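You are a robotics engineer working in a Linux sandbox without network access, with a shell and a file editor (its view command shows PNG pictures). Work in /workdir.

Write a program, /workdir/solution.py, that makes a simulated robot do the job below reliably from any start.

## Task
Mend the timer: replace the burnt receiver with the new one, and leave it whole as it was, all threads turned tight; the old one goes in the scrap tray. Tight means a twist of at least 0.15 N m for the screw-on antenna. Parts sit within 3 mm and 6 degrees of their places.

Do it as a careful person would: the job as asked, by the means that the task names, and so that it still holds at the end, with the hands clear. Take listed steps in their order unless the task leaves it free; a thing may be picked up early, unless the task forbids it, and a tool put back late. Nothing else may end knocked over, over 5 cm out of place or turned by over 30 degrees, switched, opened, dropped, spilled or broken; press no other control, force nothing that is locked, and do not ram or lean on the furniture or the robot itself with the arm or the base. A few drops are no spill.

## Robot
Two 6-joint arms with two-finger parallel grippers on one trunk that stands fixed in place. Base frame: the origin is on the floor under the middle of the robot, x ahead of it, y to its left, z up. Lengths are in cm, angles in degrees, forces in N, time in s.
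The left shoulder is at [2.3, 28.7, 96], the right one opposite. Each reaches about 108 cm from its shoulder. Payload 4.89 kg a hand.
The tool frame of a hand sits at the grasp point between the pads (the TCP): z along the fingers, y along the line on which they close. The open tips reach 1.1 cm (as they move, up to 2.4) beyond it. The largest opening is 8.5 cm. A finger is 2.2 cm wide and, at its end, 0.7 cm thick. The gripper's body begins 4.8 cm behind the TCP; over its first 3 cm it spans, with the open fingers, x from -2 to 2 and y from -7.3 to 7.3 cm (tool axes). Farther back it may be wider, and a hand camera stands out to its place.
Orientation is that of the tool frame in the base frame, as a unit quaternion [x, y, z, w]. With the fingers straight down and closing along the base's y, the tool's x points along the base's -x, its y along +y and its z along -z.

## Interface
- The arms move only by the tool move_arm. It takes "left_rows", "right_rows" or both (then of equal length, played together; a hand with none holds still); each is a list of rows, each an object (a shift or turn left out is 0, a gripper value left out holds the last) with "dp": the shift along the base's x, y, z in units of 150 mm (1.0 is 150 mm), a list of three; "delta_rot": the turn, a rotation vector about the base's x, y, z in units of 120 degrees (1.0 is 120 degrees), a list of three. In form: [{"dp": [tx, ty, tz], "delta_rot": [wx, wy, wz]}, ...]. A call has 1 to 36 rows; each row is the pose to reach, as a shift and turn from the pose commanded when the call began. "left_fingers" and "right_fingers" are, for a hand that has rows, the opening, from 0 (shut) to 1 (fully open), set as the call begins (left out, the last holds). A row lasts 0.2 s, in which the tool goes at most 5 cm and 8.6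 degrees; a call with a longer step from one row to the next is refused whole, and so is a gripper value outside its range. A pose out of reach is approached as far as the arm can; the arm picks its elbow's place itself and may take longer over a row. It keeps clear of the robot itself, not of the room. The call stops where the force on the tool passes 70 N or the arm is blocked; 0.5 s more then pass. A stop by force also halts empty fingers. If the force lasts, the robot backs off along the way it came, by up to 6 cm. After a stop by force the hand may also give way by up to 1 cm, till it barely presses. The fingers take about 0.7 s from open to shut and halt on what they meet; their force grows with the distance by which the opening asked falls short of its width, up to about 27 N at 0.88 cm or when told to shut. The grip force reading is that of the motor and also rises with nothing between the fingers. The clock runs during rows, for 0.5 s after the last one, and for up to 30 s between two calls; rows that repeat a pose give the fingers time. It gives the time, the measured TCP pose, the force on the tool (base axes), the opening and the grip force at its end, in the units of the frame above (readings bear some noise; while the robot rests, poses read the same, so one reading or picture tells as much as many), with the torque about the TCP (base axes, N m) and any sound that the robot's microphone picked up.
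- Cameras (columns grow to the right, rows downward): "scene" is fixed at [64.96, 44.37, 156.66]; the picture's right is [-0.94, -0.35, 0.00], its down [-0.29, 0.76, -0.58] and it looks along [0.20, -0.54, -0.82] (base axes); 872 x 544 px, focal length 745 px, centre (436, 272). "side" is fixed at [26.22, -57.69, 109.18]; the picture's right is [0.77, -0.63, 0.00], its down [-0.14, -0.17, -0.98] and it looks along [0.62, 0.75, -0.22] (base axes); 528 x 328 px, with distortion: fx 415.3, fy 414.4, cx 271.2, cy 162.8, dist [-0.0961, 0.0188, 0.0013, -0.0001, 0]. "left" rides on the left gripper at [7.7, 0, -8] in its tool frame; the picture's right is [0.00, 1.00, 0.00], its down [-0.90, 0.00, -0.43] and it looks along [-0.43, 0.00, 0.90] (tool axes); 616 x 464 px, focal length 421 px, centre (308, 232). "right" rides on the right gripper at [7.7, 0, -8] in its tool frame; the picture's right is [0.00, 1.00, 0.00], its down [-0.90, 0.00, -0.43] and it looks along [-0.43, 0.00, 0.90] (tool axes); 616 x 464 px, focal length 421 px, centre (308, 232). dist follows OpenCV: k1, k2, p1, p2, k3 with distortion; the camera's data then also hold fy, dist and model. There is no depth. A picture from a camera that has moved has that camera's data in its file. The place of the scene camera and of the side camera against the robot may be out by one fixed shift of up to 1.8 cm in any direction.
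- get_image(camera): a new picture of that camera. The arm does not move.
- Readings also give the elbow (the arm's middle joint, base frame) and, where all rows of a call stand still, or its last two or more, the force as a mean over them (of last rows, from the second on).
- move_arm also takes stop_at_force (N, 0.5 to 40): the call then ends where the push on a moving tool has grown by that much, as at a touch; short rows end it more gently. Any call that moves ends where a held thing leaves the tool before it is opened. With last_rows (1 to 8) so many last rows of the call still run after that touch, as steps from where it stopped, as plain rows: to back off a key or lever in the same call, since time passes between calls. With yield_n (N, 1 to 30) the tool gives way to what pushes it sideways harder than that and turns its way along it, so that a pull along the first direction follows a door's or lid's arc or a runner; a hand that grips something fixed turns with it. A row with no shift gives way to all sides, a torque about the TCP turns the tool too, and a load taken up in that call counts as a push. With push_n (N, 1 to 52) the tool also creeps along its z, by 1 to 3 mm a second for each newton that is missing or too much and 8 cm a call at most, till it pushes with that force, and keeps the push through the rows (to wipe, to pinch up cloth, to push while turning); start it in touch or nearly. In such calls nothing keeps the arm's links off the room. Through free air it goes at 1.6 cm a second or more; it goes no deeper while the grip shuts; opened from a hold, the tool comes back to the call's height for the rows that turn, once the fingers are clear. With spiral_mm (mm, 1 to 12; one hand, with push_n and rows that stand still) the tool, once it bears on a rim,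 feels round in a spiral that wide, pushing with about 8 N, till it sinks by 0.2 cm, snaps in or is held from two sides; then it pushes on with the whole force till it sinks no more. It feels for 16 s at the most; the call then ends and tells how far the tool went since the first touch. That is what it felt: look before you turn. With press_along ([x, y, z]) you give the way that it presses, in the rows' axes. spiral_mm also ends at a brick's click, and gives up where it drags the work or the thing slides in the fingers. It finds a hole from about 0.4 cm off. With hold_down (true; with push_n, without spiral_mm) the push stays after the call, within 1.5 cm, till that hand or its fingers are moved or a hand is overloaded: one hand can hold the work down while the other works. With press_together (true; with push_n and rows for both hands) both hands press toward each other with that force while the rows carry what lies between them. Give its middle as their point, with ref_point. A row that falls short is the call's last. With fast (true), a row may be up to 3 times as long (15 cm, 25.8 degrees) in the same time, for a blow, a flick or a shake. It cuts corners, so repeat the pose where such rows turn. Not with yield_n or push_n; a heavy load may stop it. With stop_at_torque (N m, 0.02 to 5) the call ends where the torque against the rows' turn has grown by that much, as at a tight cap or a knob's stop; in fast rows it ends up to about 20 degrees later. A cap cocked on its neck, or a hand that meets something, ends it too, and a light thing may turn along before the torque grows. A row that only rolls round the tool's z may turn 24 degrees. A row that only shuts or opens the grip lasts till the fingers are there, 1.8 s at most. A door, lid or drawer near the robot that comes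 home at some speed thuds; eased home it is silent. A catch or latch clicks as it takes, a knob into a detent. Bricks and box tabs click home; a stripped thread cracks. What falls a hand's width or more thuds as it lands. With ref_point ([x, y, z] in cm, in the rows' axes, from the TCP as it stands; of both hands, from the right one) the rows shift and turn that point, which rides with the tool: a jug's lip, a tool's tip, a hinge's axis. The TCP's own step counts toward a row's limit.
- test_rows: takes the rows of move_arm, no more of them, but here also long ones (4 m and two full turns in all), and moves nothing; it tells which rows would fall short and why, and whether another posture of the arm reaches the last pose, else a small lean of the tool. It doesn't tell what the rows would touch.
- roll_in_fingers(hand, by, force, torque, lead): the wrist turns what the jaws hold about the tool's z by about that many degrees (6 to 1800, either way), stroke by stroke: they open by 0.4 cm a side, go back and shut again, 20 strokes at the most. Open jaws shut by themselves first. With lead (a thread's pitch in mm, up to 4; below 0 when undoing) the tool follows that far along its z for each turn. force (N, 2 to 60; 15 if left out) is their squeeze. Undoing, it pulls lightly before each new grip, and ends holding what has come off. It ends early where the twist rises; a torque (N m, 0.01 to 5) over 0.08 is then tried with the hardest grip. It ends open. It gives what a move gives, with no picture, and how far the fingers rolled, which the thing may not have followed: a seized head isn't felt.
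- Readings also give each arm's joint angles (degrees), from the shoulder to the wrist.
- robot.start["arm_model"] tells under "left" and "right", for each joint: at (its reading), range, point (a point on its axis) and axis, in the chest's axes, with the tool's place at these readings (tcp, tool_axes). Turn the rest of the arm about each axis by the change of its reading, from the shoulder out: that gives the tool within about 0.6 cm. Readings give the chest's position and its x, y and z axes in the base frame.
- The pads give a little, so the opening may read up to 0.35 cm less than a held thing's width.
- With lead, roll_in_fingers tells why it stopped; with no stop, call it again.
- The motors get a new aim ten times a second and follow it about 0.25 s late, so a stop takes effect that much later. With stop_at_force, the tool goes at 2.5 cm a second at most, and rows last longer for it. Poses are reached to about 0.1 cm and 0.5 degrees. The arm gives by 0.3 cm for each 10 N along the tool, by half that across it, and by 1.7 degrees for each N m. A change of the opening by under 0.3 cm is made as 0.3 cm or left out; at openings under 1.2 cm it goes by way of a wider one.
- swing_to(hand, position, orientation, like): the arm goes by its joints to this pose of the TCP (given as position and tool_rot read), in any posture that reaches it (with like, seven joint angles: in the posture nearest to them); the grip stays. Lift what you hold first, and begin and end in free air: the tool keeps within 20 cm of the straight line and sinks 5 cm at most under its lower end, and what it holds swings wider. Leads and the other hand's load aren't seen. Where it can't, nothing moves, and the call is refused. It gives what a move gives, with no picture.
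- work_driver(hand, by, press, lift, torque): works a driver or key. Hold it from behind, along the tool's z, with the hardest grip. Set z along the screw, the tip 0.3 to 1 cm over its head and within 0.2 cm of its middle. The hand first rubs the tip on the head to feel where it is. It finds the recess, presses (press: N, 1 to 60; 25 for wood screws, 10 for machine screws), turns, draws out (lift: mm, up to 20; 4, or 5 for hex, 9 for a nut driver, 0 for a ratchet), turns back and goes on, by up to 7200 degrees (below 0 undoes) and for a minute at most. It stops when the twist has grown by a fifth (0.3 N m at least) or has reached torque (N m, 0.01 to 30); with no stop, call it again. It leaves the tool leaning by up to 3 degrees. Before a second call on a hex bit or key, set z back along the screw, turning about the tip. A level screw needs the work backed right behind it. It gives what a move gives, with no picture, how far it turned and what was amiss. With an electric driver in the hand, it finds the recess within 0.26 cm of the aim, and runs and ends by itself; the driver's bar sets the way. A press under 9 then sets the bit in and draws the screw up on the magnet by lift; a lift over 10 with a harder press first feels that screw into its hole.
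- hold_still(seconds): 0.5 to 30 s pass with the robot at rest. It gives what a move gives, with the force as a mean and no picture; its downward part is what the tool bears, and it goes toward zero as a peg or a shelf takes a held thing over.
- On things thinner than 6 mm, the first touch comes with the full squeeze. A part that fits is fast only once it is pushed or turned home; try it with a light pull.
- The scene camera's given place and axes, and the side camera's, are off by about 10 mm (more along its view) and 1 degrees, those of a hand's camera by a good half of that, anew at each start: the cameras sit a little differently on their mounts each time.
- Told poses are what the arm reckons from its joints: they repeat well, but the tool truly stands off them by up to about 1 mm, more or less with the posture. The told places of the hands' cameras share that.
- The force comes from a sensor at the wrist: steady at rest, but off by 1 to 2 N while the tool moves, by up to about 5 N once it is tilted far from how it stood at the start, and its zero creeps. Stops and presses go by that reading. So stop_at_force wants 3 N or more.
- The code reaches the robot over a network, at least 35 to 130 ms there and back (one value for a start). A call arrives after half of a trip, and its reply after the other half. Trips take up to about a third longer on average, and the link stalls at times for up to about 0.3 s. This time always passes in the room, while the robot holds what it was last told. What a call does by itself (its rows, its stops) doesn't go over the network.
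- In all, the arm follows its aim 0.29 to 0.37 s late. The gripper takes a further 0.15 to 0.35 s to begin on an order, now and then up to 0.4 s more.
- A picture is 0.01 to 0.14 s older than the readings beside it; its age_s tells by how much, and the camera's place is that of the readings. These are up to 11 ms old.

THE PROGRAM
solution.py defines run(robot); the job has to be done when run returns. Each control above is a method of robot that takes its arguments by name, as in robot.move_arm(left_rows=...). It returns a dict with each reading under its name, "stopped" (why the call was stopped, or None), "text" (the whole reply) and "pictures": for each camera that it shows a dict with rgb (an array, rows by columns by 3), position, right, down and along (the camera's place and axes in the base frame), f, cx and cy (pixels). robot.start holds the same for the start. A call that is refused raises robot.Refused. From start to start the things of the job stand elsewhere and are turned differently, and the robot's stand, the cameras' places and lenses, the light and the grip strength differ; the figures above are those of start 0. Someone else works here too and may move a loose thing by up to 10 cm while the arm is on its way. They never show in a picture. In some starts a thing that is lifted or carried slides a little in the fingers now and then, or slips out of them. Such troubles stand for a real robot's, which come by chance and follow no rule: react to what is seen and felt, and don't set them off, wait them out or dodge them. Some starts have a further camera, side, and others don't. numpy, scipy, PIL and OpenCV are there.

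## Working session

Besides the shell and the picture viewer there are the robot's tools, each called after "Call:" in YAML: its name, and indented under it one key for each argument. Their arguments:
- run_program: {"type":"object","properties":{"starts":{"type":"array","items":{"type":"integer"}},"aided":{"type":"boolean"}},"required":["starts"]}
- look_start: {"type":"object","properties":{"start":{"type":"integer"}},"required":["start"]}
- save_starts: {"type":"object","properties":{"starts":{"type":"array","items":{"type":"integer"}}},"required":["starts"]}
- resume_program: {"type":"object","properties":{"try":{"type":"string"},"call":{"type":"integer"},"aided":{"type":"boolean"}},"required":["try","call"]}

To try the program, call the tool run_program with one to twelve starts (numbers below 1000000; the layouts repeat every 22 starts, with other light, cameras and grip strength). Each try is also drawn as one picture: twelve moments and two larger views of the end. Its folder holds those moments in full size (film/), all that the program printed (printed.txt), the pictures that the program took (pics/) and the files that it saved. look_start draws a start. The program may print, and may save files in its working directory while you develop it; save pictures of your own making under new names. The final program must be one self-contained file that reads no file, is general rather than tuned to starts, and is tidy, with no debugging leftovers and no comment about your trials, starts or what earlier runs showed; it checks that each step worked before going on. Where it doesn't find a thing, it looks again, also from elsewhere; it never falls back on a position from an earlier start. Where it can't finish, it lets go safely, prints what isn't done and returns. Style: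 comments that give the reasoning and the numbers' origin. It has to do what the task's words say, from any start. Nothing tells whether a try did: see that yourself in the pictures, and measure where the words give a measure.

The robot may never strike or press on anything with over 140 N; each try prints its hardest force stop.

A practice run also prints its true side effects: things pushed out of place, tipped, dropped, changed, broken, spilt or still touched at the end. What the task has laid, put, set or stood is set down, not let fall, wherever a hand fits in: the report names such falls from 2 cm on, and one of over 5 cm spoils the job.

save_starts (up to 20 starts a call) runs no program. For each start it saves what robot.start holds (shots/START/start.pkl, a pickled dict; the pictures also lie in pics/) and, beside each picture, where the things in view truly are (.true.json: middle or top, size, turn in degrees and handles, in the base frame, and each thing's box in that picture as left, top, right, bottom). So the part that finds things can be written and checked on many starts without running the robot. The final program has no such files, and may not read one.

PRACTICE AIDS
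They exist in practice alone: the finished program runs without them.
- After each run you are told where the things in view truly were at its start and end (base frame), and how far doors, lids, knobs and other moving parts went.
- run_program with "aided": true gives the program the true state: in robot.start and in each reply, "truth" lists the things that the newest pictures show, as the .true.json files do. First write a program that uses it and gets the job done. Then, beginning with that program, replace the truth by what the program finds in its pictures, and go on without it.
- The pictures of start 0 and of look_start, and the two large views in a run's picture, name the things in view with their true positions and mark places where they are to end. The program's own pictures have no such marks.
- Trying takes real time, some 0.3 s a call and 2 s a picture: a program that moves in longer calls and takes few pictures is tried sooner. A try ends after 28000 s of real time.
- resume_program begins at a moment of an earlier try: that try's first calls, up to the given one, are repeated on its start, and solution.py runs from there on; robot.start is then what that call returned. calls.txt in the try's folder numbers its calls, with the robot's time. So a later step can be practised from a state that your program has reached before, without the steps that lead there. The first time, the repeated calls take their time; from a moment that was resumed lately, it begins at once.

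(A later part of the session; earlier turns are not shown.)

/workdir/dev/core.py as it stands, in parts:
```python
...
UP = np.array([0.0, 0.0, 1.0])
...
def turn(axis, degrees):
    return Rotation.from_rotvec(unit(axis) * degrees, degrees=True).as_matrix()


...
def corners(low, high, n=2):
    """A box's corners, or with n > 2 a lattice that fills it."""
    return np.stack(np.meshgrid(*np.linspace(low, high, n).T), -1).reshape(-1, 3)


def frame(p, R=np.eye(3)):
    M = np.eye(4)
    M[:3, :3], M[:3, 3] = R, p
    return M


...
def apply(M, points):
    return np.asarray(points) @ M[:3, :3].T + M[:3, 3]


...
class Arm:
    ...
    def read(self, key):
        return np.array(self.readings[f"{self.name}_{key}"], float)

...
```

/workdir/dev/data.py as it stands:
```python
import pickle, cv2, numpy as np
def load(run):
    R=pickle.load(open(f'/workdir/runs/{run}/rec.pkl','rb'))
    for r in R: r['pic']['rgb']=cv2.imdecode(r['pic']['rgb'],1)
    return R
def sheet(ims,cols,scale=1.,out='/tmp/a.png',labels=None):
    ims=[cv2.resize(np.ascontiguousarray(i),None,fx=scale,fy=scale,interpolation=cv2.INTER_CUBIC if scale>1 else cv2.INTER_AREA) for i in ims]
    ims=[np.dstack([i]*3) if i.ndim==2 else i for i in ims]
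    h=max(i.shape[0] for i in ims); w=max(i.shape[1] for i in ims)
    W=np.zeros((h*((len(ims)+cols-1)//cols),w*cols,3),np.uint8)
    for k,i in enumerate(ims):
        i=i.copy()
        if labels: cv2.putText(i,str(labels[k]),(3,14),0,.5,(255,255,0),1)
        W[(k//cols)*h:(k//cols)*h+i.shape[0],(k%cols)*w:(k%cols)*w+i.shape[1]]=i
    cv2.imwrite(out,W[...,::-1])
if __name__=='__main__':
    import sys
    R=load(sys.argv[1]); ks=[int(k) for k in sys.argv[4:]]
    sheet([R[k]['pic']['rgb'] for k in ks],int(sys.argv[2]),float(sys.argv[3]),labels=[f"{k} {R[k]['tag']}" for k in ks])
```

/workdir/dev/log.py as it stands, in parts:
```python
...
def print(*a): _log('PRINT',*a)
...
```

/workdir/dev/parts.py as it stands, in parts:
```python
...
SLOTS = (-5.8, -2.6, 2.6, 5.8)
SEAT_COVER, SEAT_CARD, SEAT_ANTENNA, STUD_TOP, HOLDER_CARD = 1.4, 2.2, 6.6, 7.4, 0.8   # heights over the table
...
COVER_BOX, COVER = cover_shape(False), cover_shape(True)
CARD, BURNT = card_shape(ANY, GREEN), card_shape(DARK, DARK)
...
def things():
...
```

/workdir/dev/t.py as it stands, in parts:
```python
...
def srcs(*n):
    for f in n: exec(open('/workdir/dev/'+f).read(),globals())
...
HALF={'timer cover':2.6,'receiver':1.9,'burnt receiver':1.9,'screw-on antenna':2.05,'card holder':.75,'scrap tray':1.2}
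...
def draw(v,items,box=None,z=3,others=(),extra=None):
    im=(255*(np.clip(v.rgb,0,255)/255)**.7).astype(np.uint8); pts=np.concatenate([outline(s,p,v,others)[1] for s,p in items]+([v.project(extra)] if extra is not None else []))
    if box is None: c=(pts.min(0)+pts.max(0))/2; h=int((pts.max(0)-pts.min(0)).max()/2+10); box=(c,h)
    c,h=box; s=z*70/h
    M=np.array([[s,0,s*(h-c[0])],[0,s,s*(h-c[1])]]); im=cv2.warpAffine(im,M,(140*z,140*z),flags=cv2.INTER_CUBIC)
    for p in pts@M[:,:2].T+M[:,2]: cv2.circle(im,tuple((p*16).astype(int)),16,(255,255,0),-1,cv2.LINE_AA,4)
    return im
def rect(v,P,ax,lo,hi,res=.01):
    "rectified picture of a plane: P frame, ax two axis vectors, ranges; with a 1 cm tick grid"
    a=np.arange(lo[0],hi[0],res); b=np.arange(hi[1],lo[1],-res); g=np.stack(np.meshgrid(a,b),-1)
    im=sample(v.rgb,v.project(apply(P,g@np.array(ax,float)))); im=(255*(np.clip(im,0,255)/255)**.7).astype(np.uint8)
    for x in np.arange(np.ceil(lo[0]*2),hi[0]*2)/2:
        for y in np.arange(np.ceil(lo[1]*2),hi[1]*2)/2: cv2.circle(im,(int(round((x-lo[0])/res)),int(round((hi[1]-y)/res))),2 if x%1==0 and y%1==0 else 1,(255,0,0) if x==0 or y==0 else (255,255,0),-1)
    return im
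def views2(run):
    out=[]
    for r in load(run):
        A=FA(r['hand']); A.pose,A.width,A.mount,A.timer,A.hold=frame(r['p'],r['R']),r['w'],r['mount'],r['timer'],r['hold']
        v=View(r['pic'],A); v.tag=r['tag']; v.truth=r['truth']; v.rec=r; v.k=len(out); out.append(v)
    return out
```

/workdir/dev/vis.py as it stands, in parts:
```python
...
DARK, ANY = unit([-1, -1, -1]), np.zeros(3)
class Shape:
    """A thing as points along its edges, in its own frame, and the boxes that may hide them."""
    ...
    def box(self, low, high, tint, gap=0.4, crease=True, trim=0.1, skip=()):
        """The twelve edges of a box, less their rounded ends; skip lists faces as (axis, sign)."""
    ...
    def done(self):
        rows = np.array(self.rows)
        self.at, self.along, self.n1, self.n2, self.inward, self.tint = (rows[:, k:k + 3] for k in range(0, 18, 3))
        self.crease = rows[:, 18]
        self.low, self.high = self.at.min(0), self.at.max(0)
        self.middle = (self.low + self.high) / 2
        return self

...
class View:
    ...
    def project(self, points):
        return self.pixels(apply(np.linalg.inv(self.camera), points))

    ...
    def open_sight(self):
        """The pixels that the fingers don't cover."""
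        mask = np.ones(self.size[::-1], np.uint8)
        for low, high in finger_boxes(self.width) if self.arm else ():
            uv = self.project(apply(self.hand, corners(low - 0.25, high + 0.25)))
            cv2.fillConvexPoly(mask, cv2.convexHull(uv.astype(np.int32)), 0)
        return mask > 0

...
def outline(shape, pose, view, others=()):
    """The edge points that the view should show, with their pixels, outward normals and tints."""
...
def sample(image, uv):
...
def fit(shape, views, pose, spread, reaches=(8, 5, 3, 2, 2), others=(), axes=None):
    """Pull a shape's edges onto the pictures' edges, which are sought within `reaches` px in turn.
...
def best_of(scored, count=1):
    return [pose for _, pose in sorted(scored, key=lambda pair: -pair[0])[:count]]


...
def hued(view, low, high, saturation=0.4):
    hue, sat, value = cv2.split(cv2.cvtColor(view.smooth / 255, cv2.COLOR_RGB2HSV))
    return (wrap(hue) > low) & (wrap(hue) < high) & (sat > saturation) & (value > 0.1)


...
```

Call:
run_program:
  starts: [13,15,16,17,18,19,20,21,22,29,36,25]
  aided: true

```text
start 13: the program ran to its end; ended at 158 s after 85 calls; force stops 0; side effects: none; picture: runs/017_start13/film.png
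truly, at the start (base frame, cm): timer cover middle [87.5, -5.0, 78.0], turned -90.0 degrees; receiver middle [81.7, 11.6, 76.7], turned -74.0 degrees; screw-on antenna middle [87.5, -5.0, 82.6], turned -90.0 degrees; scrap tray top [87.0, -24.0, 74.4], turned -90.0 degrees
truly, at the end (base frame, cm): timer cover middle [87.5, -5.0, 78.0], turned -90.0 degrees; receiver middle [81.7, 11.6, 76.7], turned -74.0 degrees; screw-on antenna middle [84.9, -8.3, 82.6], turned 134.0 degrees; scrap tray top [87.0, -24.0, 74.4], turned -90.0 degrees; scrap tray middle [87.0, -24.0, 75.2], turned -90.0 degrees; card holder middle [81.7, 11.6, 74.7], turned -74.0 degrees; lap timer leaflet middle [107.4, 5.0, 87.3], turned -83.0 degrees
[] []

start 15: the program ran to its end; ended at 274 s after 170 calls; force stops 0; side effects: none; picture: runs/017_start15/film.png
truly, at the start (base frame, cm): timer cover middle [87.5, 15.0, 78.0], turned -90.0 degrees; receiver middle [77.6, 27.8, 76.7], turned -96.0 degrees; screw-on antenna middle [87.5, 15.0, 82.6], turned -90.0 degrees; scrap tray top [78.7, 16.3, 74.4], turned -94.0 degrees
truly, at the end (base frame, cm): timer cover middle [78.4, -2.8, 76.6], turned -90.0 degrees; receiver middle [87.5, 20.8, 78.1], turned -90.0 degrees; receiver middle [87.5, 17.6, 78.1], turned -90.0 degrees; receiver middle [83.6, 14.9, 75.5], turned -9.0 degrees; receiver middle [87.5, 9.2, 78.1], turned -90.0 degrees; screw-on antenna middle [79.8, 22.6, 75.4], turned 93.0 degrees; burnt receiver middle [78.8, 14.8, 74.8], turned -94.0 degrees; scrap tray top [78.5, 16.4, 74.4], turned -93.0 degrees; scrap tray middle [78.5, 16.4, 75.2], turned -93.0 degrees; card holder middle [77.6, 27.8, 74.7], turned -96.0 degrees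; lap timer leaflet middle [112.6, 18.0, 87.3], turned -97.0 degrees
[] []

start 16: the program ran to its end; ended at 163 s after 86 calls; force stops 0; side effects: none; picture: runs/017_start16/film.png
truly, at the start (base frame, cm): timer cover middle [77.5, 10.0, 78.0], turned -90.0 degrees; receiver middle [70.0, 21.1, 76.7], turned -89.0 degrees; screw-on antenna middle [77.5, 10.0, 82.6], turned -90.0 degrees; scrap tray top [77.0, -9.0, 74.4], turned -90.0 degrees; scrap tray middle [77.0, -9.0, 75.2], turned -90.0 degrees; card holder middle [70.0, 21.1, 74.7], turned -89.0 degrees
truly, at the end (base frame, cm): timer cover middle [77.5, 10.0, 78.0], turned -90.0 degrees; receiver middle [70.0, 21.1, 76.7], turned -89.0 degrees; screw-on antenna middle [77.6, 14.4, 82.6], turned 116.0 degrees; card holder middle [70.0, 21.1, 74.7], turned -89.0 degrees; lap timer leaflet middle [96.2, 7.9, 87.3], turned -85.0 degrees; scrap tray middle [77.0, -9.0, 75.2], turned -90.0 degrees; knurled nut middle [67.0, 52.7, 74.6], turned -90.0 degrees; contact board middle [75.5, 55.5, 74.8], turned -96.0 degrees
[] []

start 17: the program ran to its end; ended at 160 s after 86 calls; force stops 0; side effects: none; picture: runs/017_start17/film.png
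truly, at the start (base frame, cm): timer cover middle [82.5, 5.0, 78.0], turned -90.0 degrees; receiver middle [92.5, 25.6, 76.7], turned -99.0 degrees; screw-on antenna middle [82.5, 5.0, 82.6], turned -90.0 degrees; scrap tray top [82.0, -14.0, 74.4], turned -90.0 degrees; scrap tray middle [82.0, -14.0, 75.2], turned -90.0 degrees
truly, at the end (base frame, cm): timer cover middle [82.5, 5.0, 78.0], turned -90.0 degrees; receiver middle [92.5, 25.6, 76.7], turned -99.0 degrees; screw-on antenna middle [82.5, 5.0, 83.1], turned 142.0 degrees; scrap tray top [82.0, -14.0, 74.4], turned -90.0 degrees; scrap tray middle [82.0, -14.0, 75.2], turned -90.0 degrees; card holder middle [92.5, 25.6, 74.7], turned -99.0 degrees; lap timer leaflet middle [110.2, 14.4, 87.3], turned -91.0 degrees
[] []

start 18: the program ran to its end; ended at 152 s after 84 calls; force stops 0; side effects: none; picture: runs/017_start18/film.png
truly, at the start (base frame, cm): timer cover middle [87.5, 0.0, 78.0], turned -90.0 degrees; receiver middle [81.1, 20.1, 76.7], turned -56.0 degrees; screw-on antenna middle [87.5, 0.0, 82.6], turned -90.0 degrees; scrap tray top [77.7, 2.1, 74.4], turned -67.0 degrees; card holder middle [81.1, 20.1, 74.7], turned -56.0 degrees; knurled nut middle [77.0, 42.7, 74.6], turned -90.0 degrees
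truly, at the end (base frame, cm): timer cover middle [87.5, 0.0, 78.0], turned -90.0 degrees; receiver middle [81.1, 20.1, 76.7], turned -56.0 degrees; screw-on antenna middle [87.4, -2.9, 82.6], turned 102.0 degrees; scrap tray top [77.7, 2.1, 74.4], turned -67.0 degrees; scrap tray middle [77.7, 2.1, 75.2], turned -67.0 degrees; lap timer leaflet middle [107.9, 11.4, 87.3], turned -85.0 degrees; card holder middle [81.1, 20.1, 74.7], turned -56.0 degrees; knurled nut middle [77.0, 42.7, 74.6], turned -90.0 degrees; knurled nut middle [77.0, 48.3, 74.6], turned -90.0 degrees; contact board middle [85.5, 45.5, 74.8], turned -96.0 degrees
[] []

start 19: the program ran to its end; ended at 159 s after 85 calls; force stops 0; side effects: none; picture: runs/017_start19/film.png
truly, at the start (base frame, cm): timer cover middle [82.5, 10.0, 78.0], turned -90.0 degrees; receiver middle [83.9, 30.6, 76.7], turned -82.0 degrees; screw-on antenna middle [82.5, 10.0, 82.6], turned -90.0 degrees; scrap tray top [82.0, -9.0, 74.4], turned -90.0 degrees; card holder middle [83.9, 30.6, 74.7], turned -82.0 degrees; knurled nut middle [72.0, 52.7, 74.6], turned -90.0 degrees; knurled nut middle [72.0, 58.3, 74.6], turned -90.0 degrees; contact board middle [80.5, 55.5, 74.8], turned -96.0 degrees
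truly, at the end (base frame, cm): timer cover middle [82.5, 10.0, 78.0], turned -90.0 degrees; receiver middle [83.9, 30.6, 76.7], turned -82.0 degrees; screw-on antenna middle [82.5, 10.0, 83.1], turned 145.0 degrees; scrap tray top [82.0, -9.0, 74.4], turned -90.0 degrees; lap timer leaflet middle [103.9, 4.3, 87.3], turned -75.0 degrees; scrap tray middle [82.0, -9.0, 75.2], turned -90.0 degrees; card holder middle [83.9, 30.6, 74.7], turned -82.0 degrees
[] []

start 20: the program ran to its end; ended at 161 s after 85 calls; force stops 0; side effects: none; picture: runs/017_start20/film.png
truly, at the start (base frame, cm): timer cover middle [77.5, 15.0, 78.0], turned -90.0 degrees; receiver middle [82.0, 35.9, 76.7], turned -92.0 degrees; screw-on antenna middle [77.5, 15.0, 82.6], turned -90.0 degrees; scrap tray top [77.0, -4.0, 74.4], turned -90.0 degrees; knurled nut middle [67.0, 57.7, 74.6], turned -90.0 degrees; knurled nut middle [67.0, 63.3, 74.6], turned -90.0 degrees; card holder middle [82.0, 35.9, 74.7], turned -92.0 degrees; contact board middle [75.5, 60.5, 74.8], turned -96.0 degrees; scrap tray middle [77.0, -4.0, 75.2], turned -90.0 degrees; cell spacer middle [86.0, 60.5, 74.6], turned -86.0 degrees
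truly, at the end (base frame, cm): timer cover middle [77.5, 15.0, 78.0], turned -90.0 degrees; receiver middle [82.0, 35.9, 76.7], turned -92.0 degrees; screw-on antenna middle [77.5, 15.0, 83.1], turned 137.0 degrees; scrap tray top [77.0, -4.0, 74.4], turned -90.0 degrees; lap timer leaflet middle [99.3, 10.1, 87.3], turned -93.0 degrees; scrap tray middle [77.0, -4.0, 75.2], turned -90.0 degrees; card holder middle [82.0, 35.9, 74.7], turned -92.0 degrees
[] []

start 21: the program ran to its end; ended at 199 s after 110 calls; force stops 0; side effects: none; picture: runs/017_start21/film.png
truly, at the start (base frame, cm): timer cover middle [87.5, 5.0, 78.0], turned -90.0 degrees; receiver middle [77.6, 16.1, 76.7], turned -85.0 degrees; screw-on antenna middle [87.5, 5.0, 82.6], turned -90.0 degrees; scrap tray top [87.0, -14.0, 74.4], turned -90.0 degrees; knurled nut middle [77.0, 47.7, 74.6], turned -90.0 degrees; card holder middle [77.6, 16.1, 74.7], turned -85.0 degrees; knurled nut middle [77.0, 53.3, 74.6], turned -90.0 degrees; contact board middle [85.5, 50.5, 74.8], turned -96.0 degrees; cell spacer middle [96.0, 50.5, 74.6], turned -86.0 degrees; lap timer leaflet middle [103.5, 11.8, 87.3], turned -91.0 degrees
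truly, at the end (base frame, cm): timer cover middle [80.9, 2.2, 77.9], turned -94.0 degrees; receiver middle [87.5, 10.8, 78.1], turned -90.0 degrees; receiver middle [87.5, 7.6, 78.1], turned -90.0 degrees; receiver middle [77.6, 16.1, 76.7], turned -85.0 degrees; receiver middle [87.5, -0.8, 78.1], turned -90.0 degrees; screw-on antenna middle [82.3, 10.1, 75.4], turned -158.0 degrees; burnt receiver middle [87.5, 2.4, 78.1], turned -90.0 degrees; scrap tray top [87.0, -14.0, 74.4], turned -90.0 degrees; card holder middle [77.6, 16.1, 74.7], turned -85.0 degrees; scrap tray middle [87.0, -14.0, 75.2], turned -90.0 degrees; lap timer leaflet middle [103.5, 11.8, 87.3], turned -91.0 degrees
[] []

start 22: the program ran to its end; ended at 191 s after 107 calls; force stops 0; side effects: none; picture: runs/017_start22/film.png
truly, at the start (base frame, cm): timer cover middle [82.5, 0.0, 78.0], turned -90.0 degrees; receiver middle [74.1, 18.4, 76.7], turned -75.0 degrees; screw-on antenna middle [82.5, 0.0, 82.6], turned -90.0 degrees; scrap tray top [82.0, -19.0, 74.4], turned -90.0 degrees; scrap tray middle [82.0, -19.0, 75.2], turned -90.0 degrees; card holder middle [74.1, 18.4, 74.7], turned -75.0 degrees; knurled nut middle [72.0, 42.7, 74.6], turned -90.0 degrees; knurled nut middle [72.0, 48.3, 74.6], turned -90.0 degrees; contact board middle [80.5, 45.5, 74.8], turned -96.0 degrees
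truly, at the end (base frame, cm): timer cover middle [69.9, -0.8, 76.6], turned -90.0 degrees; receiver middle [82.5, 5.8, 78.1], turned -90.0 degrees; receiver middle [82.5, 2.6, 78.1], turned -90.0 degrees; receiver middle [74.1, 18.4, 76.7], turned -75.0 degrees; receiver middle [82.5, -5.8, 78.1], turned -90.0 degrees; screw-on antenna middle [77.7, -3.3, 75.8], turned -73.0 degrees; burnt receiver middle [82.5, -2.6, 78.1], turned -90.0 degrees; scrap tray top [82.0, -19.0, 74.4], turned -90.0 degrees; card holder middle [74.1, 18.4, 74.7], turned -75.0 degrees; scrap tray middle [82.0, -19.0, 75.2], turned -90.0 degrees; knurled nut middle [72.0, 42.7, 74.6], turned -90.0 degrees; knurled nut middle [72.0, 48.3, 74.6], turned -90.0 degrees; contact board middle [80.5, 45.5, 74.8], turned -96.0 degrees; lap timer leaflet middle [108.8, 6.0, 87.3], turned -97.0 degrees
[] []

start 29: the program ran to its end; ended at 160 s after 86 calls; force stops 0; side effects: none; picture: runs/017_start29/film.png
truly, at the start (base frame, cm): timer cover middle [82.5, 5.0, 78.0], turned -90.0 degrees; receiver middle [89.6, 24.5, 76.7], turned -53.0 degrees; screw-on antenna middle [82.5, 5.0, 82.6], turned -90.0 degrees; scrap tray top [72.8, 12.1, 74.4], turned -176.0 degrees; knurled nut middle [72.0, 47.7, 74.6], turned -90.0 degrees; scrap tray middle [72.8, 12.1, 75.2], turned -176.0 degrees; knurled nut middle [72.0, 53.3, 74.6], turned -90.0 degrees; contact board middle [80.5, 50.5, 74.8], turned -96.0 degrees
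truly, at the end (base frame, cm): timer cover middle [82.5, 5.0, 78.0], turned -90.0 degrees; receiver middle [89.6, 24.5, 76.7], turned -53.0 degrees; screw-on antenna middle [82.0, 8.3, 82.6], turned 119.0 degrees; scrap tray top [72.8, 12.1, 74.4], turned -176.0 degrees; scrap tray middle [72.8, 12.1, 75.2], turned -176.0 degrees; card holder middle [89.6, 24.5, 74.7], turned -53.0 degrees; lap timer leaflet middle [108.3, 8.2, 87.3], turned -94.0 degrees; contact board middle [80.5, 50.5, 74.8], turned -96.0 degrees
[] []

start 36: the program ran to its end; ended at 140 s after 76 calls; force stops 0; side effects: none; picture: runs/017_start36/film.png
truly, at the start (base frame, cm): timer cover middle [69.0, -47.7, 78.0], turned -135.0 degrees; receiver middle [73.4, -32.3, 76.7], turned -129.0 degrees; screw-on antenna middle [69.0, -47.7, 82.6], turned -135.0 degrees; scrap tray top [59.6, -42.3, 74.4], turned 92.0 degrees; scrap tray middle [59.6, -42.3, 75.2], turned 92.0 degrees
truly, at the end (base frame, cm): timer cover middle [69.0, -47.7, 78.0], turned -135.0 degrees; receiver middle [73.4, -32.3, 76.7], turned -129.0 degrees; screw-on antenna middle [73.0, -44.6, 82.6], turned 50.0 degrees; scrap tray top [59.6, -42.3, 74.4], turned 92.0 degrees; lap timer leaflet middle [78.2, -61.7, 87.3], turned -129.0 degrees; card holder middle [73.4, -32.3, 74.7], turned -129.0 degrees; scrap tray middle [59.6, -42.3, 75.2], turned 92.0 degrees; knurled nut middle [91.7, -10.1, 74.6], turned -135.0 degrees; contact board middle [99.7, -14.1, 74.8], turned -141.0 degrees; cell spacer middle [107.1, -21.5, 74.6], turned -131.0 degrees
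[] []

start 25: the program ran to its end; ended at 170 s after 86 calls; force stops 0; side effects: none; picture: runs/017_start25/film.png
truly, at the start (base frame, cm): timer cover middle [82.5, 10.0, 78.0], turned -90.0 degrees; receiver middle [82.4, 26.2, 76.7], turned -94.0 degrees; screw-on antenna middle [82.5, 10.0, 82.6], turned -90.0 degrees; scrap tray top [78.3, -4.8, 74.4], turned 158.0 degrees; card holder middle [82.4, 26.2, 74.7], turned -94.0 degrees; scrap tray middle [78.3, -4.8, 75.2], turned 158.0 degrees
truly, at the end (base frame, cm): timer cover middle [82.5, 10.0, 78.0], turned -90.0 degrees; receiver middle [82.4, 26.2, 76.7], turned -94.0 degrees; screw-on antenna middle [80.8, 12.5, 82.6], turned 110.0 degrees; scrap tray top [78.3, -4.8, 74.4], turned 158.0 degrees; card holder middle [82.4, 26.2, 74.7], turned -94.0 degrees; lap timer leaflet middle [101.8, 12.1, 87.3], turned -86.0 degrees; scrap tray middle [78.3, -4.8, 75.2], turned 158.0 degrees
[] []
```

```bash
cd /workdir/dev; grep -H '^DROP\|!!' ../runs/017_*/log.txt | cut -c9-200; cat > /tmp/v.py <<'E'
exec(open('/workdir/dev/t.py').read())
import re
ims=[];L=[]
for run in ('017_start15','017_start21','017_start22','017_start13','017_start17'):
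    A=views2(run)
    for l in open(f'/workdir/runs/{run}/log.txt'):
        if l.startswith('DROP'):
            k=int(l.split()[-1]); ims+=[v.rgb.astype(np.uint8)[40:400,80:540] for v in A[k:k+2]]; L+=[f"{run} {k}"]*2
sheet(ims,6,.68,labels=L)
E
python3 /tmp/v.py
```

```text
017_start13/log.txt:DROP antenna from [-0.5 -0.7 10.8] to [-2.6 -3.3  8.5] tilt 0 yaw 134.0 z [80.6, 84.7] pic 12
017_start15/log.txt:DROP antenna from [-0.  -0.  10.9] to [-7.8  7.6  1.6] tilt 90 yaw 93.0 z [73.7, 77.1] pic 12
017_start15/log.txt:DROP burnt receiver from [-8.9  1.4 10.6] to [-8.7 -0.2  1. ] tilt 90 yaw -136.0 z [74.4, 75.2] pic 25
017_start15/log.txt:DROP new receiver from [-5.1  5.1 10.6] to [-3.9 -0.1  1.7] tilt 90 yaw -9.0 z [74.0, 77.0] pic 33
017_start15/log.txt:DROP cover from [ -9.  -18.    9.6] to [ -9.  -17.8   2.8] tilt 0 yaw -90.0 z [74.0, 79.2] pic 39
017_start16/log.txt:DROP antenna from [ 0.   3.6 10.6] to [0.1 4.4 8.5] tilt 0 yaw 116.0 z [80.6, 84.7] pic 12
017_start17/log.txt:DROP antenna from [-0.   0.  10.1] to [-0.   0.1  9. ] tilt 0 yaw 142.0 z [81.0, 85.1] pic 12
017_start18/log.txt:DROP antenna from [ 0.  -0.  10.7] to [-0.1 -2.9  8.6] tilt 0 yaw 102.0 z [80.6, 84.7] pic 12
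017_start19/log.txt:DROP antenna from [-0.  -0.  10.3] to [-0. -0.  9.] tilt 0 yaw 145.0 z [81.0, 85.1] pic 12
017_start20/log.txt:DROP antenna from [-0.   0.1 10.6] to [0.  0.  9.1] tilt 0 yaw 137.0 z [81.0, 85.1] pic 12
017_start21/log.txt:DROP antenna from [-0.   5.2 10.8] to [-6.8  4.5  1.4] tilt 90 yaw 22.0 z [73.4, 77.4] pic 12
017_start21/log.txt:DROP cover from [-6.  -3.9 11.4] to [-6.6 -2.8  3.9] tilt 10 yaw -94.0 z [74.0, 81.9] pic 18
017_start22/log.txt:DROP antenna from [-3.2 -3.8 10.7] to [-5.  -3.3  2. ] tilt 115 yaw -69.0 z [73.3, 78.6] pic 12
017_start22/log.txt:DROP cover from [ 0.1 -0.  11.1] to [-12.6  -0.7   2.7] tilt 180 yaw -90.0 z [74.0, 79.2] pic 18
017_start25/log.txt:DROP antenna from [-1.5  2.5 10.9] to [-1.7  2.5  8.7] tilt 0 yaw 110.0 z [80.6, 84.7] pic 12
017_start29/log.txt:DROP antenna from [-0.4  2.9 10.7] to [-0.5  3.3  8.6] tilt 0 yaw 119.0 z [80.6, 84.7] pic 12
017_start36/log.txt:DROP antenna from [-0.   2.5 10.7] to [0.7 5.  8.5] tilt 0 yaw 50.0 z [80.6, 84.7] pic 8
```

View /tmp/a.png

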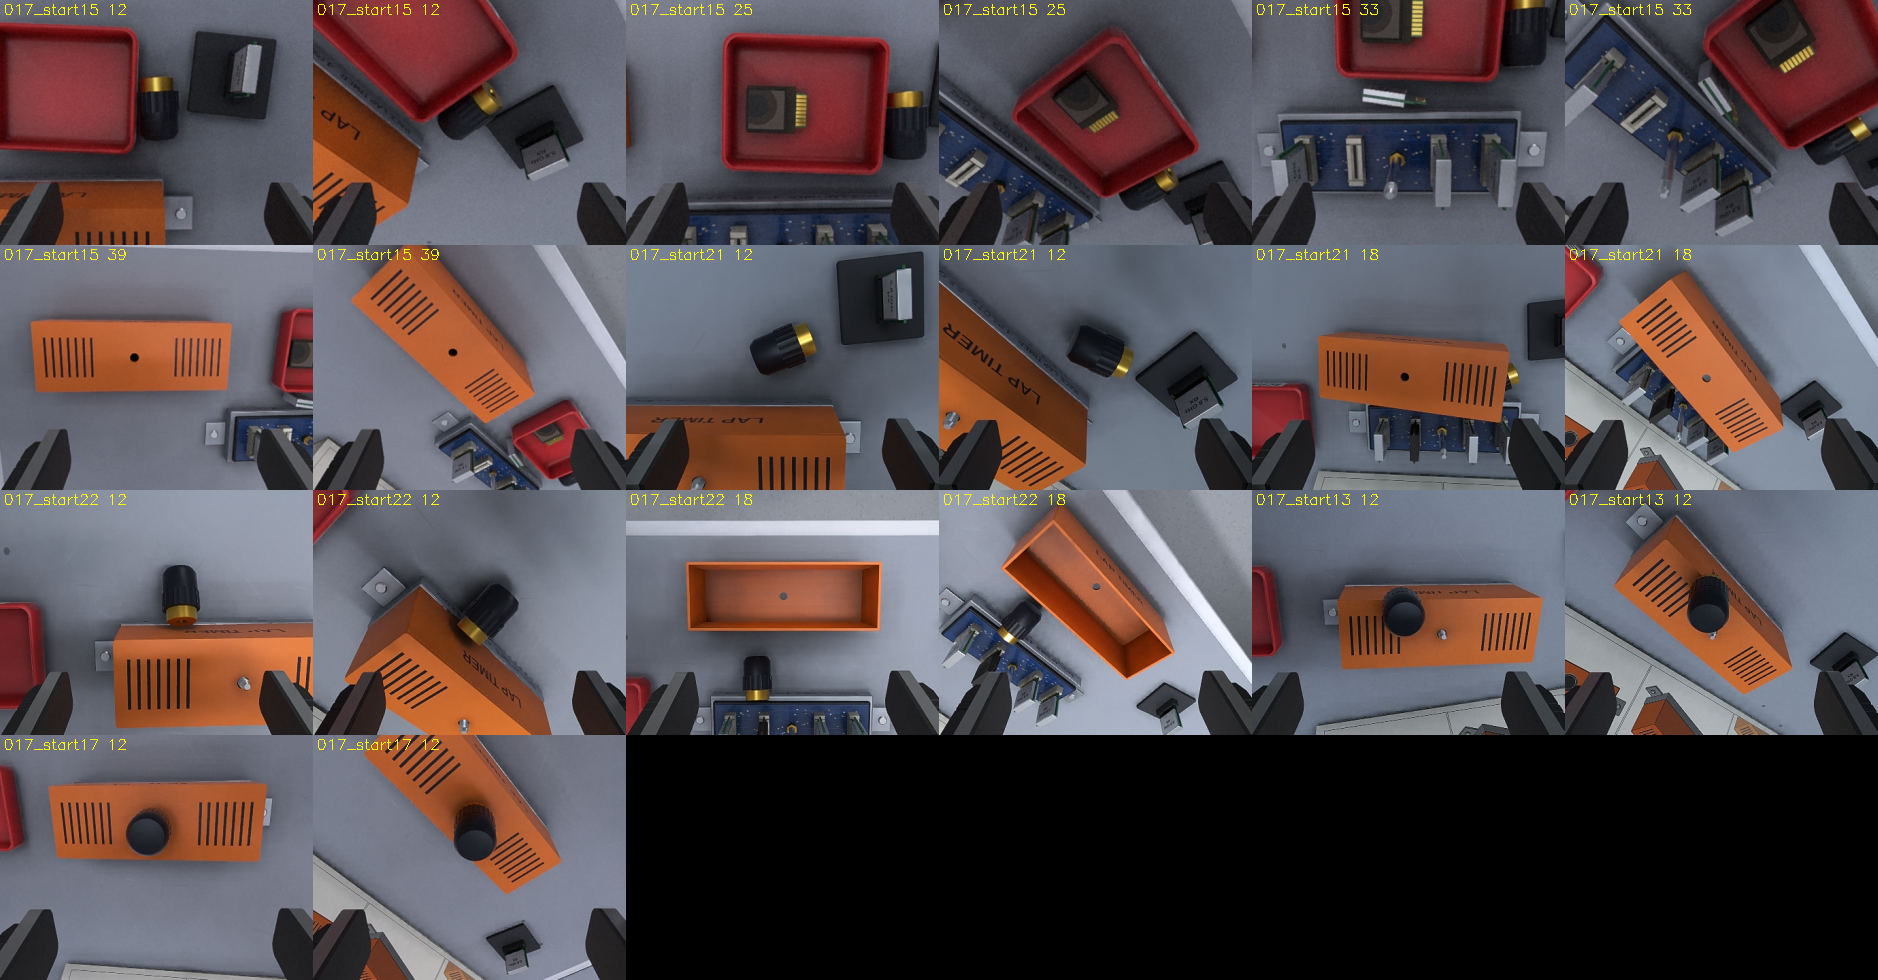

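```bash
cd /workdir/dev
cat > /tmp/v.py <<'E'
exec(open('/workdir/dev/t.py').read())
A=views2('017_start22'); v=A[18]
P=frame([69.9,-.8,79.2],turn([0,1,0],180))
P,sh=fit(COVER_BOX,A[18:21],P,[.5,.5,.5,3,3,3]); print(P[:3,3],sh)
im=rect(v,P,[[1,0,0],[0,1,0]],(-3.2,5),(3.2,8.4),.01)
B=views2('017_start15')
ims=[im]
def gold(v): return hued(v,38,70,.35)
for v in B[25:28]+B[33:36]+views2('016_start9')[24:25]:
    im=v.rgb.astype(np.uint8).copy(); m=gold(v); g=hued(v,90,175,.3); im[m]=(255,0,255); im[g]=(0,255,0); ims.append(im)
sheet(ims,4,.75)
E
python3 /tmp/v.py
```

```text
[69.903 -0.847 79.145] 0.991304347826087
```

View /tmp/a.png

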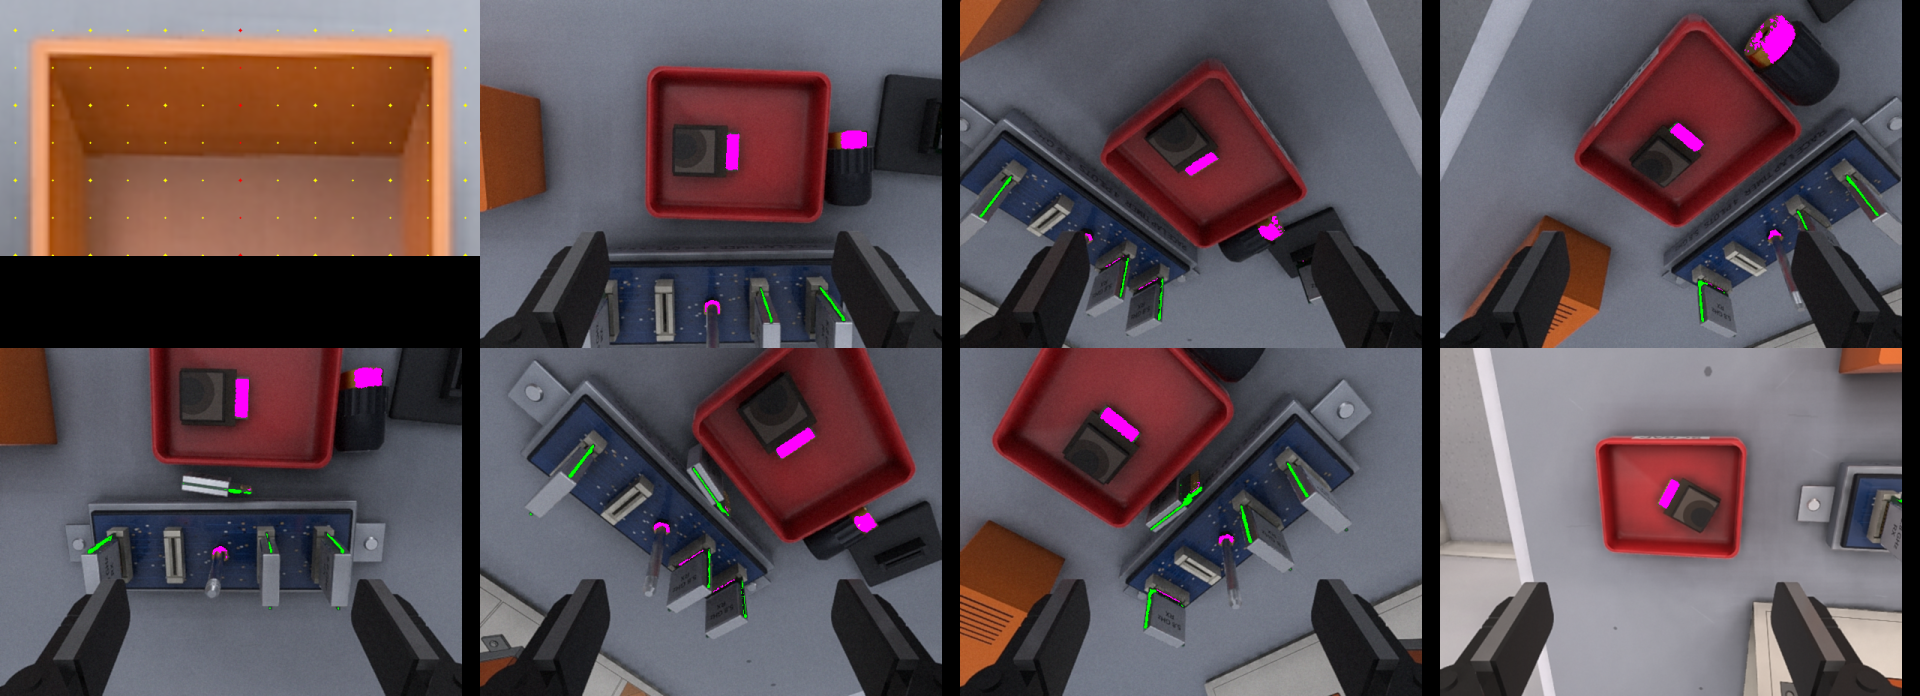

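```bash
cd /workdir/dev; cat > loc.py <<'E'
def silhouette(view, points):
    """The pixels inside the outline of a cloud of points."""
    hull = cv2.convexHull(view.project(points).astype(np.int32))
    return cv2.fillConvexPoly(np.zeros(view.size[::-1], np.uint8), hull, 1) > 0


class Edges:
    """A picture's edges, sorted by direction and tint and smeared by `blur` px, to try many poses quickly."""

    def __init__(self, view, blur, valid):
        self.view, self.blur, self.valid, self.maps = view, blur, valid, {}

    def map(self, tint, sector):
        if (tint, sector) not in self.maps:
            out = turn(UP, sector * 22.5)[:2, 0] * max(1.3, self.blur / 3)
            inner, outer = (cv2.warpAffine(self.view.smooth, np.c_[np.eye(2), by], self.view.size,
                                           borderMode=cv2.BORDER_REPLICATE) for by in (out, -out))
            strength = (inner - outer) @ np.float32(tint) if any(tint) else np.linalg.norm(inner - outer, axis=2) - 4
            # Only an edge that crosses this direction counts.
            a, b = (cv2.warpAffine(self.view.smooth, np.c_[np.eye(2), by[::-1] * [1, -1]], self.view.size,
                                           borderMode=cv2.BORDER_REPLICATE) for by in (out, -out))
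            strength = strength - 1.5 * np.linalg.norm(a - b, axis=2)
            strength = cv2.GaussianBlur(np.clip(strength / 15, 0, 1).astype(np.float32) * self.valid, (0, 0), 1)
            wide = cv2.dilate(strength, np.ones((self.blur, self.blur)))
            self.maps[tint, sector] = np.pad(cv2.GaussianBlur(wide, (0, 0), self.blur / 2)[::2, ::2], 60)
        return self.maps[tint, sector]

    def scores(self, shape, pose, shifts, others):
        """How well the shape's edges show, at most 1, when it is shifted in the picture by each of the shifts."""
        keep, uv, normal, tint = outline(shape, pose, self.view, others)
        sectors = np.round(np.degrees(np.arctan2(normal[:, 1], normal[:, 0])) / 22.5).astype(int) % 16
        total, picked = np.zeros((121, 121), np.float32), range(0, len(keep), 1 + len(keep) // 60)
        for k in picked:
            x, y = np.round(uv[k] / 2).astype(int)
            total += self.map(tuple(tint[k]), sectors[k])[y:y + 121, x:x + 121]
        return sample(total, shifts / 2 + 60) / max(len(picked), 12)


def directions(spacing):
    """Turns that point z in all directions, about `spacing` degrees apart."""
    return [turn(UP, yaw) @ turn([0, 1, 0], tilt) for tilt in range(0, 181, spacing)
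            for yaw in np.linspace(0, 360, 1 + int(359.9 / spacing * np.sin(np.radians(tilt))), endpoint=False)]


def locate(thing, views, point, floor, others, valid):
    shape = thing.shape
    size = np.linalg.norm(shape.high - shape.low)
    blur = thing.smear
    edges = [Edges(view, blur, ok) for view, ok in zip(views, valid)]
    moves = corners([-2.4] * 3, [2.4] * 3, 25)
    shifts = [view.project(point + moves) - view.project(point) for view in views]
    tries = []
    for R in thing.turns:
        pose = frame(point, R) @ frame(-shape.middle)
        score = sum(e.scores(shape, pose, shift, others) for e, shift in zip(edges, shifts))
        score[moves[:, 2] + apply(pose, shape.at)[:, 2].min() < floor - 0.5] = 0
        tries.append((score.max(), frame(moves[score.argmax()]) @ pose))
    return tries
E
cat > tl.py <<'E'
exec(open('/workdir/dev/t.py').read()); srcs('loc.py')
import glob,re,sys
def cases(pat):
    for d in sorted(glob.glob('/workdir/runs/'+pat)):
        run=os.path.basename(d); A=None
        for l in open(d+'/log.txt'):
            if l.startswith('DROP'):
                A=A or views2(run); k=int(l.split()[-1]); name=l[5:l.index(' from')]
                if len(A[k:k+3])==3: yield run,k,name,A[k:k+3]
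NAME={'antenna':'screw-on antenna','cover':'timer cover','burnt receiver':'burnt receiver','new receiver':'receiver'}
T={t.name:t for t in things()}
gold=lambda v:hued(v,38,70,.35)
T['burnt receiver'].mask=gold; T['new receiver'].mask=lambda v:gold(v)|hued(v,90,175,.3)
for n,sp,sm in(('antenna',15,5),('cover',15,11),('burnt receiver',15,3),('new receiver',15,3)):
    T[n].turns=[R@turn(UP,s) for R in directions(sp) for s in range(0,180 if n!='antenna' else 1,sp)]; T[n].smear=sm
if __name__=='__main__':
  ims=[];L=[]
  for run,k,name,V in cases(sys.argv[1]):
    if len(sys.argv)>2 and sys.argv[2] not in name: continue
    th=T[name]; r=V[0].rec; timer=r['timer']; t0=time.time()
    guess=apply(r['poses'][name][0],UP*HALF[NAME[name]]); tr=min((t for v in V for t in v.truth if t['name']==NAME[name] and 'centre' in t),key=lambda t:np.linalg.norm(t['centre']-guess))
    others=[(T[n].shape,p) for n,(p,kn) in r['poses'].items() if kn and n not in(name,'scrap tray')]+[(CARD,timer@frame([0,y,SEAT_CARD])) for y in SLOTS if y!=r['slot']]
    pt=np.array(tr['centre'])+np.array([1,-1,.8])
    tries=locate(th,V,pt,timer[2,3],others,[v.open_sight() for v in V]); t1=time.time()
    fits=[fit(th.shape,V,p,[.5,.5,.5,10,10,10],(th.smear+3,th.smear+1,4,3,2,2),others) for p in best_of(tries,8)]
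    P,sh=max(fits,key=lambda f:f[1])
    print(run,k,name,'err',apply(P,UP*HALF[NAME[name]])-tr['centre'],'tilt %.0f/%d'%(np.degrees(np.arccos(P[2,2])),tr['tilt']),'sh',np.array([f[1] for f in fits]).round(2),'sc %.2f t %.1f %.1f'%(max(s for s,_ in tries)/3,t1-t0,time.time()-t1))
E
python3 tl.py '017_*'
```

```text
017_start13 12 antenna err [ 0.025 -0.029  0.206] tilt 0/0 sh [0.79 0.78 0.63 0.79 0.6  0.62 0.8  0.78] sc 0.65 t 4.9 0.4
017_start15 12 antenna err [ 0.025  0.051 -0.054] tilt 91/90 sh [0.69 0.37 0.7  0.68 0.33 0.25 0.69 0.28] sc 0.55 t 6.2 0.4
017_start15 25 burnt receiver err [ 0.036 -0.032  0.035] tilt 90/90 sh [0.72 0.71 0.49 0.67 0.66 0.71 0.61 0.71] sc 0.56 t 31.8 0.6
017_start15 33 new receiver err [ 0.917 -0.917  0.286] tilt 59/90 sh [0.49 0.41 0.39 0.42 0.42 0.49 0.46 0.43] sc 0.53 t 34.6 0.7
017_start15 39 cover err [ 0.006 -0.083 -0.136] tilt 179/0 sh [0.79 0.78 0.93 0.94 0.55 0.53 0.53 0.92] sc 0.91 t 26.3 0.5
017_start16 12 antenna err [-0.019 -0.017  0.171] tilt 0/0 sh [0.82 0.75 0.8  0.79 0.59 0.79 0.59 0.61] sc 0.72 t 5.6 0.5
017_start17 12 antenna err [-0.013 -0.069 -0.084] tilt 0/0 sh [0.85 0.85 0.86 0.84 0.86 0.47 0.83 0.64] sc 0.71 t 5.6 0.4
017_start18 12 antenna err [ 0.027 -0.045  0.103] tilt 0/0 sh [0.91 0.91 0.91 0.62 0.59 0.91 0.53 0.91] sc 0.67 t 5.8 0.5
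017_start19 12 antenna err [0.013 0.012 0.07 ] tilt 0/0 sh [0.86 0.86 0.85 0.85 0.83 0.54 0.88 0.84] sc 0.72 t 6.9 0.4
017_start20 12 antenna err [ 0.008  0.035 -0.138] tilt 1/0 sh [0.88 0.82 0.83 0.87 0.88 0.88 0.89 0.87] sc 0.73 t 6.1 0.5
017_start21 12 antenna err [ 0.05  -0.005  0.089] tilt 90/90 sh [0.81 0.82 0.82 0.5  0.43 0.8  0.82 0.77] sc 0.67 t 6.7 0.5
017_start21 18 cover err [-0.039  0.006  0.139] tilt 10/10 sh [0.95 0.81 0.82 0.94 0.95 0.96 0.44 0.44] sc 0.90 t 29.2 0.5
017_start22 12 antenna err [-0.03  -0.02  -0.037] tilt 116/115 sh [0.69 0.42 0.85 0.39 0.47 0.84 0.85 0.39] sc 0.83 t 6.5 0.5
017_start22 18 cover err [ 0.004 -0.052 -0.053] tilt 0/180 sh [1.   1.   0.75 0.75 0.57 0.56 0.63 0.75] sc 0.91 t 23.3 0.5
017_start25 12 antenna err [0.006 0.044 0.212] tilt 1/0 sh [0.62 0.68 0.6  0.71 0.72 0.67 0.52 0.45] sc 0.69 t 5.6 0.5
017_start29 12 antenna err [0.082 0.086 0.186] tilt 1/0 sh [0.78 0.78 0.78 0.76 0.57 0.76 0.57 0.78] sc 0.70 t 5.0 0.5
017_start36 8 antenna err [0.06  0.023 0.152] tilt 1/0 sh [0.82 0.85 0.83 0.83 0.82 0.5  0.6  0.82] sc 0.71 t 4.5 0.5
```

```bash
cd /workdir/dev; python3 - <<'E'
s=open('loc.py').read()
a=s.index('class Edges'); b=s.index('def directions')
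s=s[:a]+'''class Edges:
    """A picture's edges, sorted by direction and tint and smeared by `blur` px, to try many poses quickly."""

    def __init__(self, view, blur, valid):
        self.view, self.blur, self.maps = view, blur, {}
        smooth = cv2.GaussianBlur(view.rgb, (0, 0), 0.9)
        # The colour step over 2 px, from right to left and from below to above.
        self.steps = -np.stack([cv2.Sobel(smooth, -1, *way, scale=0.25) for way in ((1, 0), (0, 1))], 2) * valid[..., None, None]
        self.strongest = np.take_along_axis(self.steps, (self.steps ** 2).sum(2).argmax(2)[..., None, None], 3)[..., 0] * 1.5

    def map(self, tint, sector):
        """At half size, with a margin: how much of an edge there is whose outward normal lies in this 16th of the circle."""
        if (tint, sector) not in self.maps:
            step = (self.steps.reshape(-1, 3) @ np.float32(tint)).reshape(self.strongest.shape) if any(tint) else self.strongest
            out, aside = cv2.split(cv2.transform(step, turn(UP, -22.5 * sector)[:2, :2]))
            strength = np.clip(((out if any(tint) else np.abs(out) - 2) - 1.5 * np.abs(aside)) / 12, 0, 1)
            wide = cv2.dilate(cv2.GaussianBlur(strength, (0, 0), 0.8), np.ones((self.blur, self.blur)))
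            self.maps[tint, sector] = np.pad(cv2.GaussianBlur(wide, (0, 0), self.blur / 2)[::2, ::2], 45)
        return self.maps[tint, sector]

    def scores(self, shape, pose, shifts):
        """How well the shape's edges show, at most 1, when it is shifted in the picture by each of the shifts."""
        _, uv, normal, tint = (a[::1 + len(a) // 50] for a in outline(shape, pose, self.view))
        sectors = np.round(np.degrees(np.arctan2(normal[:, 1], normal[:, 0])) / 22.5).astype(int) % 16
        total = np.zeros((91, 91), np.float32)
        for (x, y), colour, sector in zip(np.round(uv / 2).astype(int).tolist(), tint.tolist(), sectors.tolist()):
            total += self.map(tuple(colour), sector)[y:y + 91, x:x + 91]
        return sample(total, shifts / 2 + 45) / max(len(uv), 12)


'''+s[b:]
s=s.replace("e.scores(shape, pose, shift, others)","e.scores(shape, pose, shift)")
open('loc.py','w').write(s)
s=open('tl.py').read()
s=s.replace("if kn and n not in(name,'scrap tray')]","if kn and n!=name]+[(BASE,timer)]")
s=s.replace("if __name__","""TRAY.solids=[(np.array([-3.98,-4.81,.3]),np.array([-3.55,4.81,2.4])),(np.array([3.55,-4.81,.3]),np.array([3.98,4.81,2.4])),(np.array([-3.98,-4.81,.3]),np.array([3.98,-4.35,2.4])),(np.array([-3.98,4.35,.3]),np.array([3.98,4.81,2.4]))]
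BASE=Shape().box((-2.8,-7.9,0),(2.8,7.9,1.4),ANY).done()
if __name__""")
s+="""    ims+=[draw(v,[(th.shape,P)],z=2,others=others) for v in V]
  sheet(ims,6,1.)
"""
open('tl.py','w').write(s)
E
python3 tl.py '017_start15' receiver
```

```text
017_start15 25 burnt receiver err [ 0.036 -0.032  0.035] tilt 90/90 sh [0.72 0.7  0.68 0.66 0.48 0.71 0.61 0.45] sc 0.65 t 13.6 0.7
017_start15 33 new receiver err [-0.048  0.213  2.47 ] tilt 152/90 sh [0.43 0.41 0.4  0.4  0.41 0.37 0.47 0.47] sc 0.57 t 14.4 0.8
```

View /tmp/a.png

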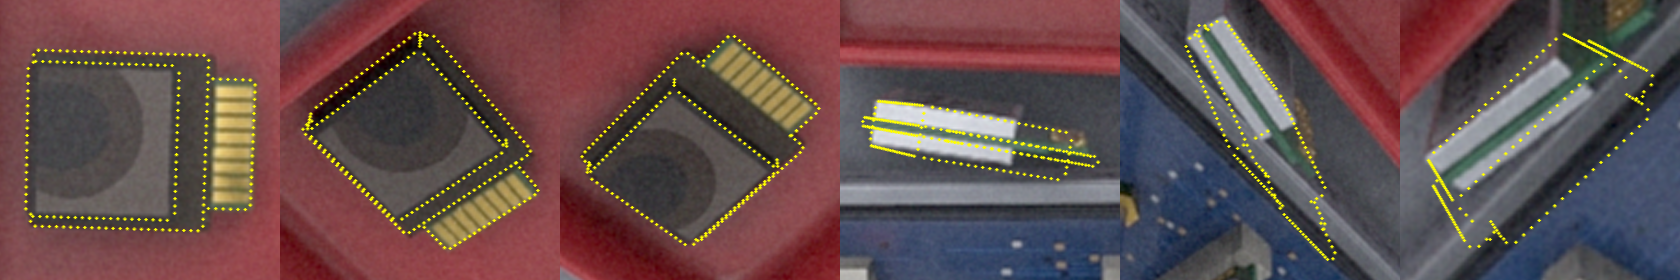

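```bash
cd /workdir/dev; cat > /tmp/v.py <<'E'
import sys; sys.argv=['x']; __name__='m'
exec(open('/workdir/dev/tl.py').read())
V=views2('017_start15')[33:36]; r=V[0].rec; timer=r['timer']; name='new receiver'; th=T[name]
others=[(T[n].shape,p) for n,(p,kn) in r['poses'].items() if kn and n!=name]+[(BASE,timer)]+[(CARD,timer@frame([0,y,SEAT_CARD])) for y in SLOTS if y!=r['slot']]
R=turn(UP,81+180)@turn([0,1,0],90)
ims=[]
for R in (turn(UP,81)@turn([0,1,0],90),turn(UP,261)@turn([0,1,0],90)):
    P=frame([83.6,14.9,75.5],R)@frame(-UP*1.9)
    P,sh=fit(CARD,V,P,[.3,.3,.3,3,3,3],(4,3,2,2),others); print(sh,[fit(CARD,[v],P,[.01]*6,(2,),others)[1] for v in V])
    E=[Edges(v,3,v.open_sight()) for v in V]; print([e.scores(CARD,P,np.zeros((1,2))) for e in E])
    ims+=[draw(v,[(CARD,P)],z=3,others=others) for v in V]
sheet(ims,3,1)
E
python3 /tmp/v.py
```

```text
0.4215128269713364 [np.float64(0.42007816762935946), np.float64(0.41895238290487674), np.float64(0.4366194188271509)]
[array([0.328], dtype=float32), array([0.337], dtype=float32), array([0.336], dtype=float32)]
0.7830253900321411 [np.float64(0.7115960097195481), np.float64(0.8453064281271427), np.float64(0.7770167720441018)]
[array([0.575], dtype=float32), array([0.691], dtype=float32), array([0.698], dtype=float32)]
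```

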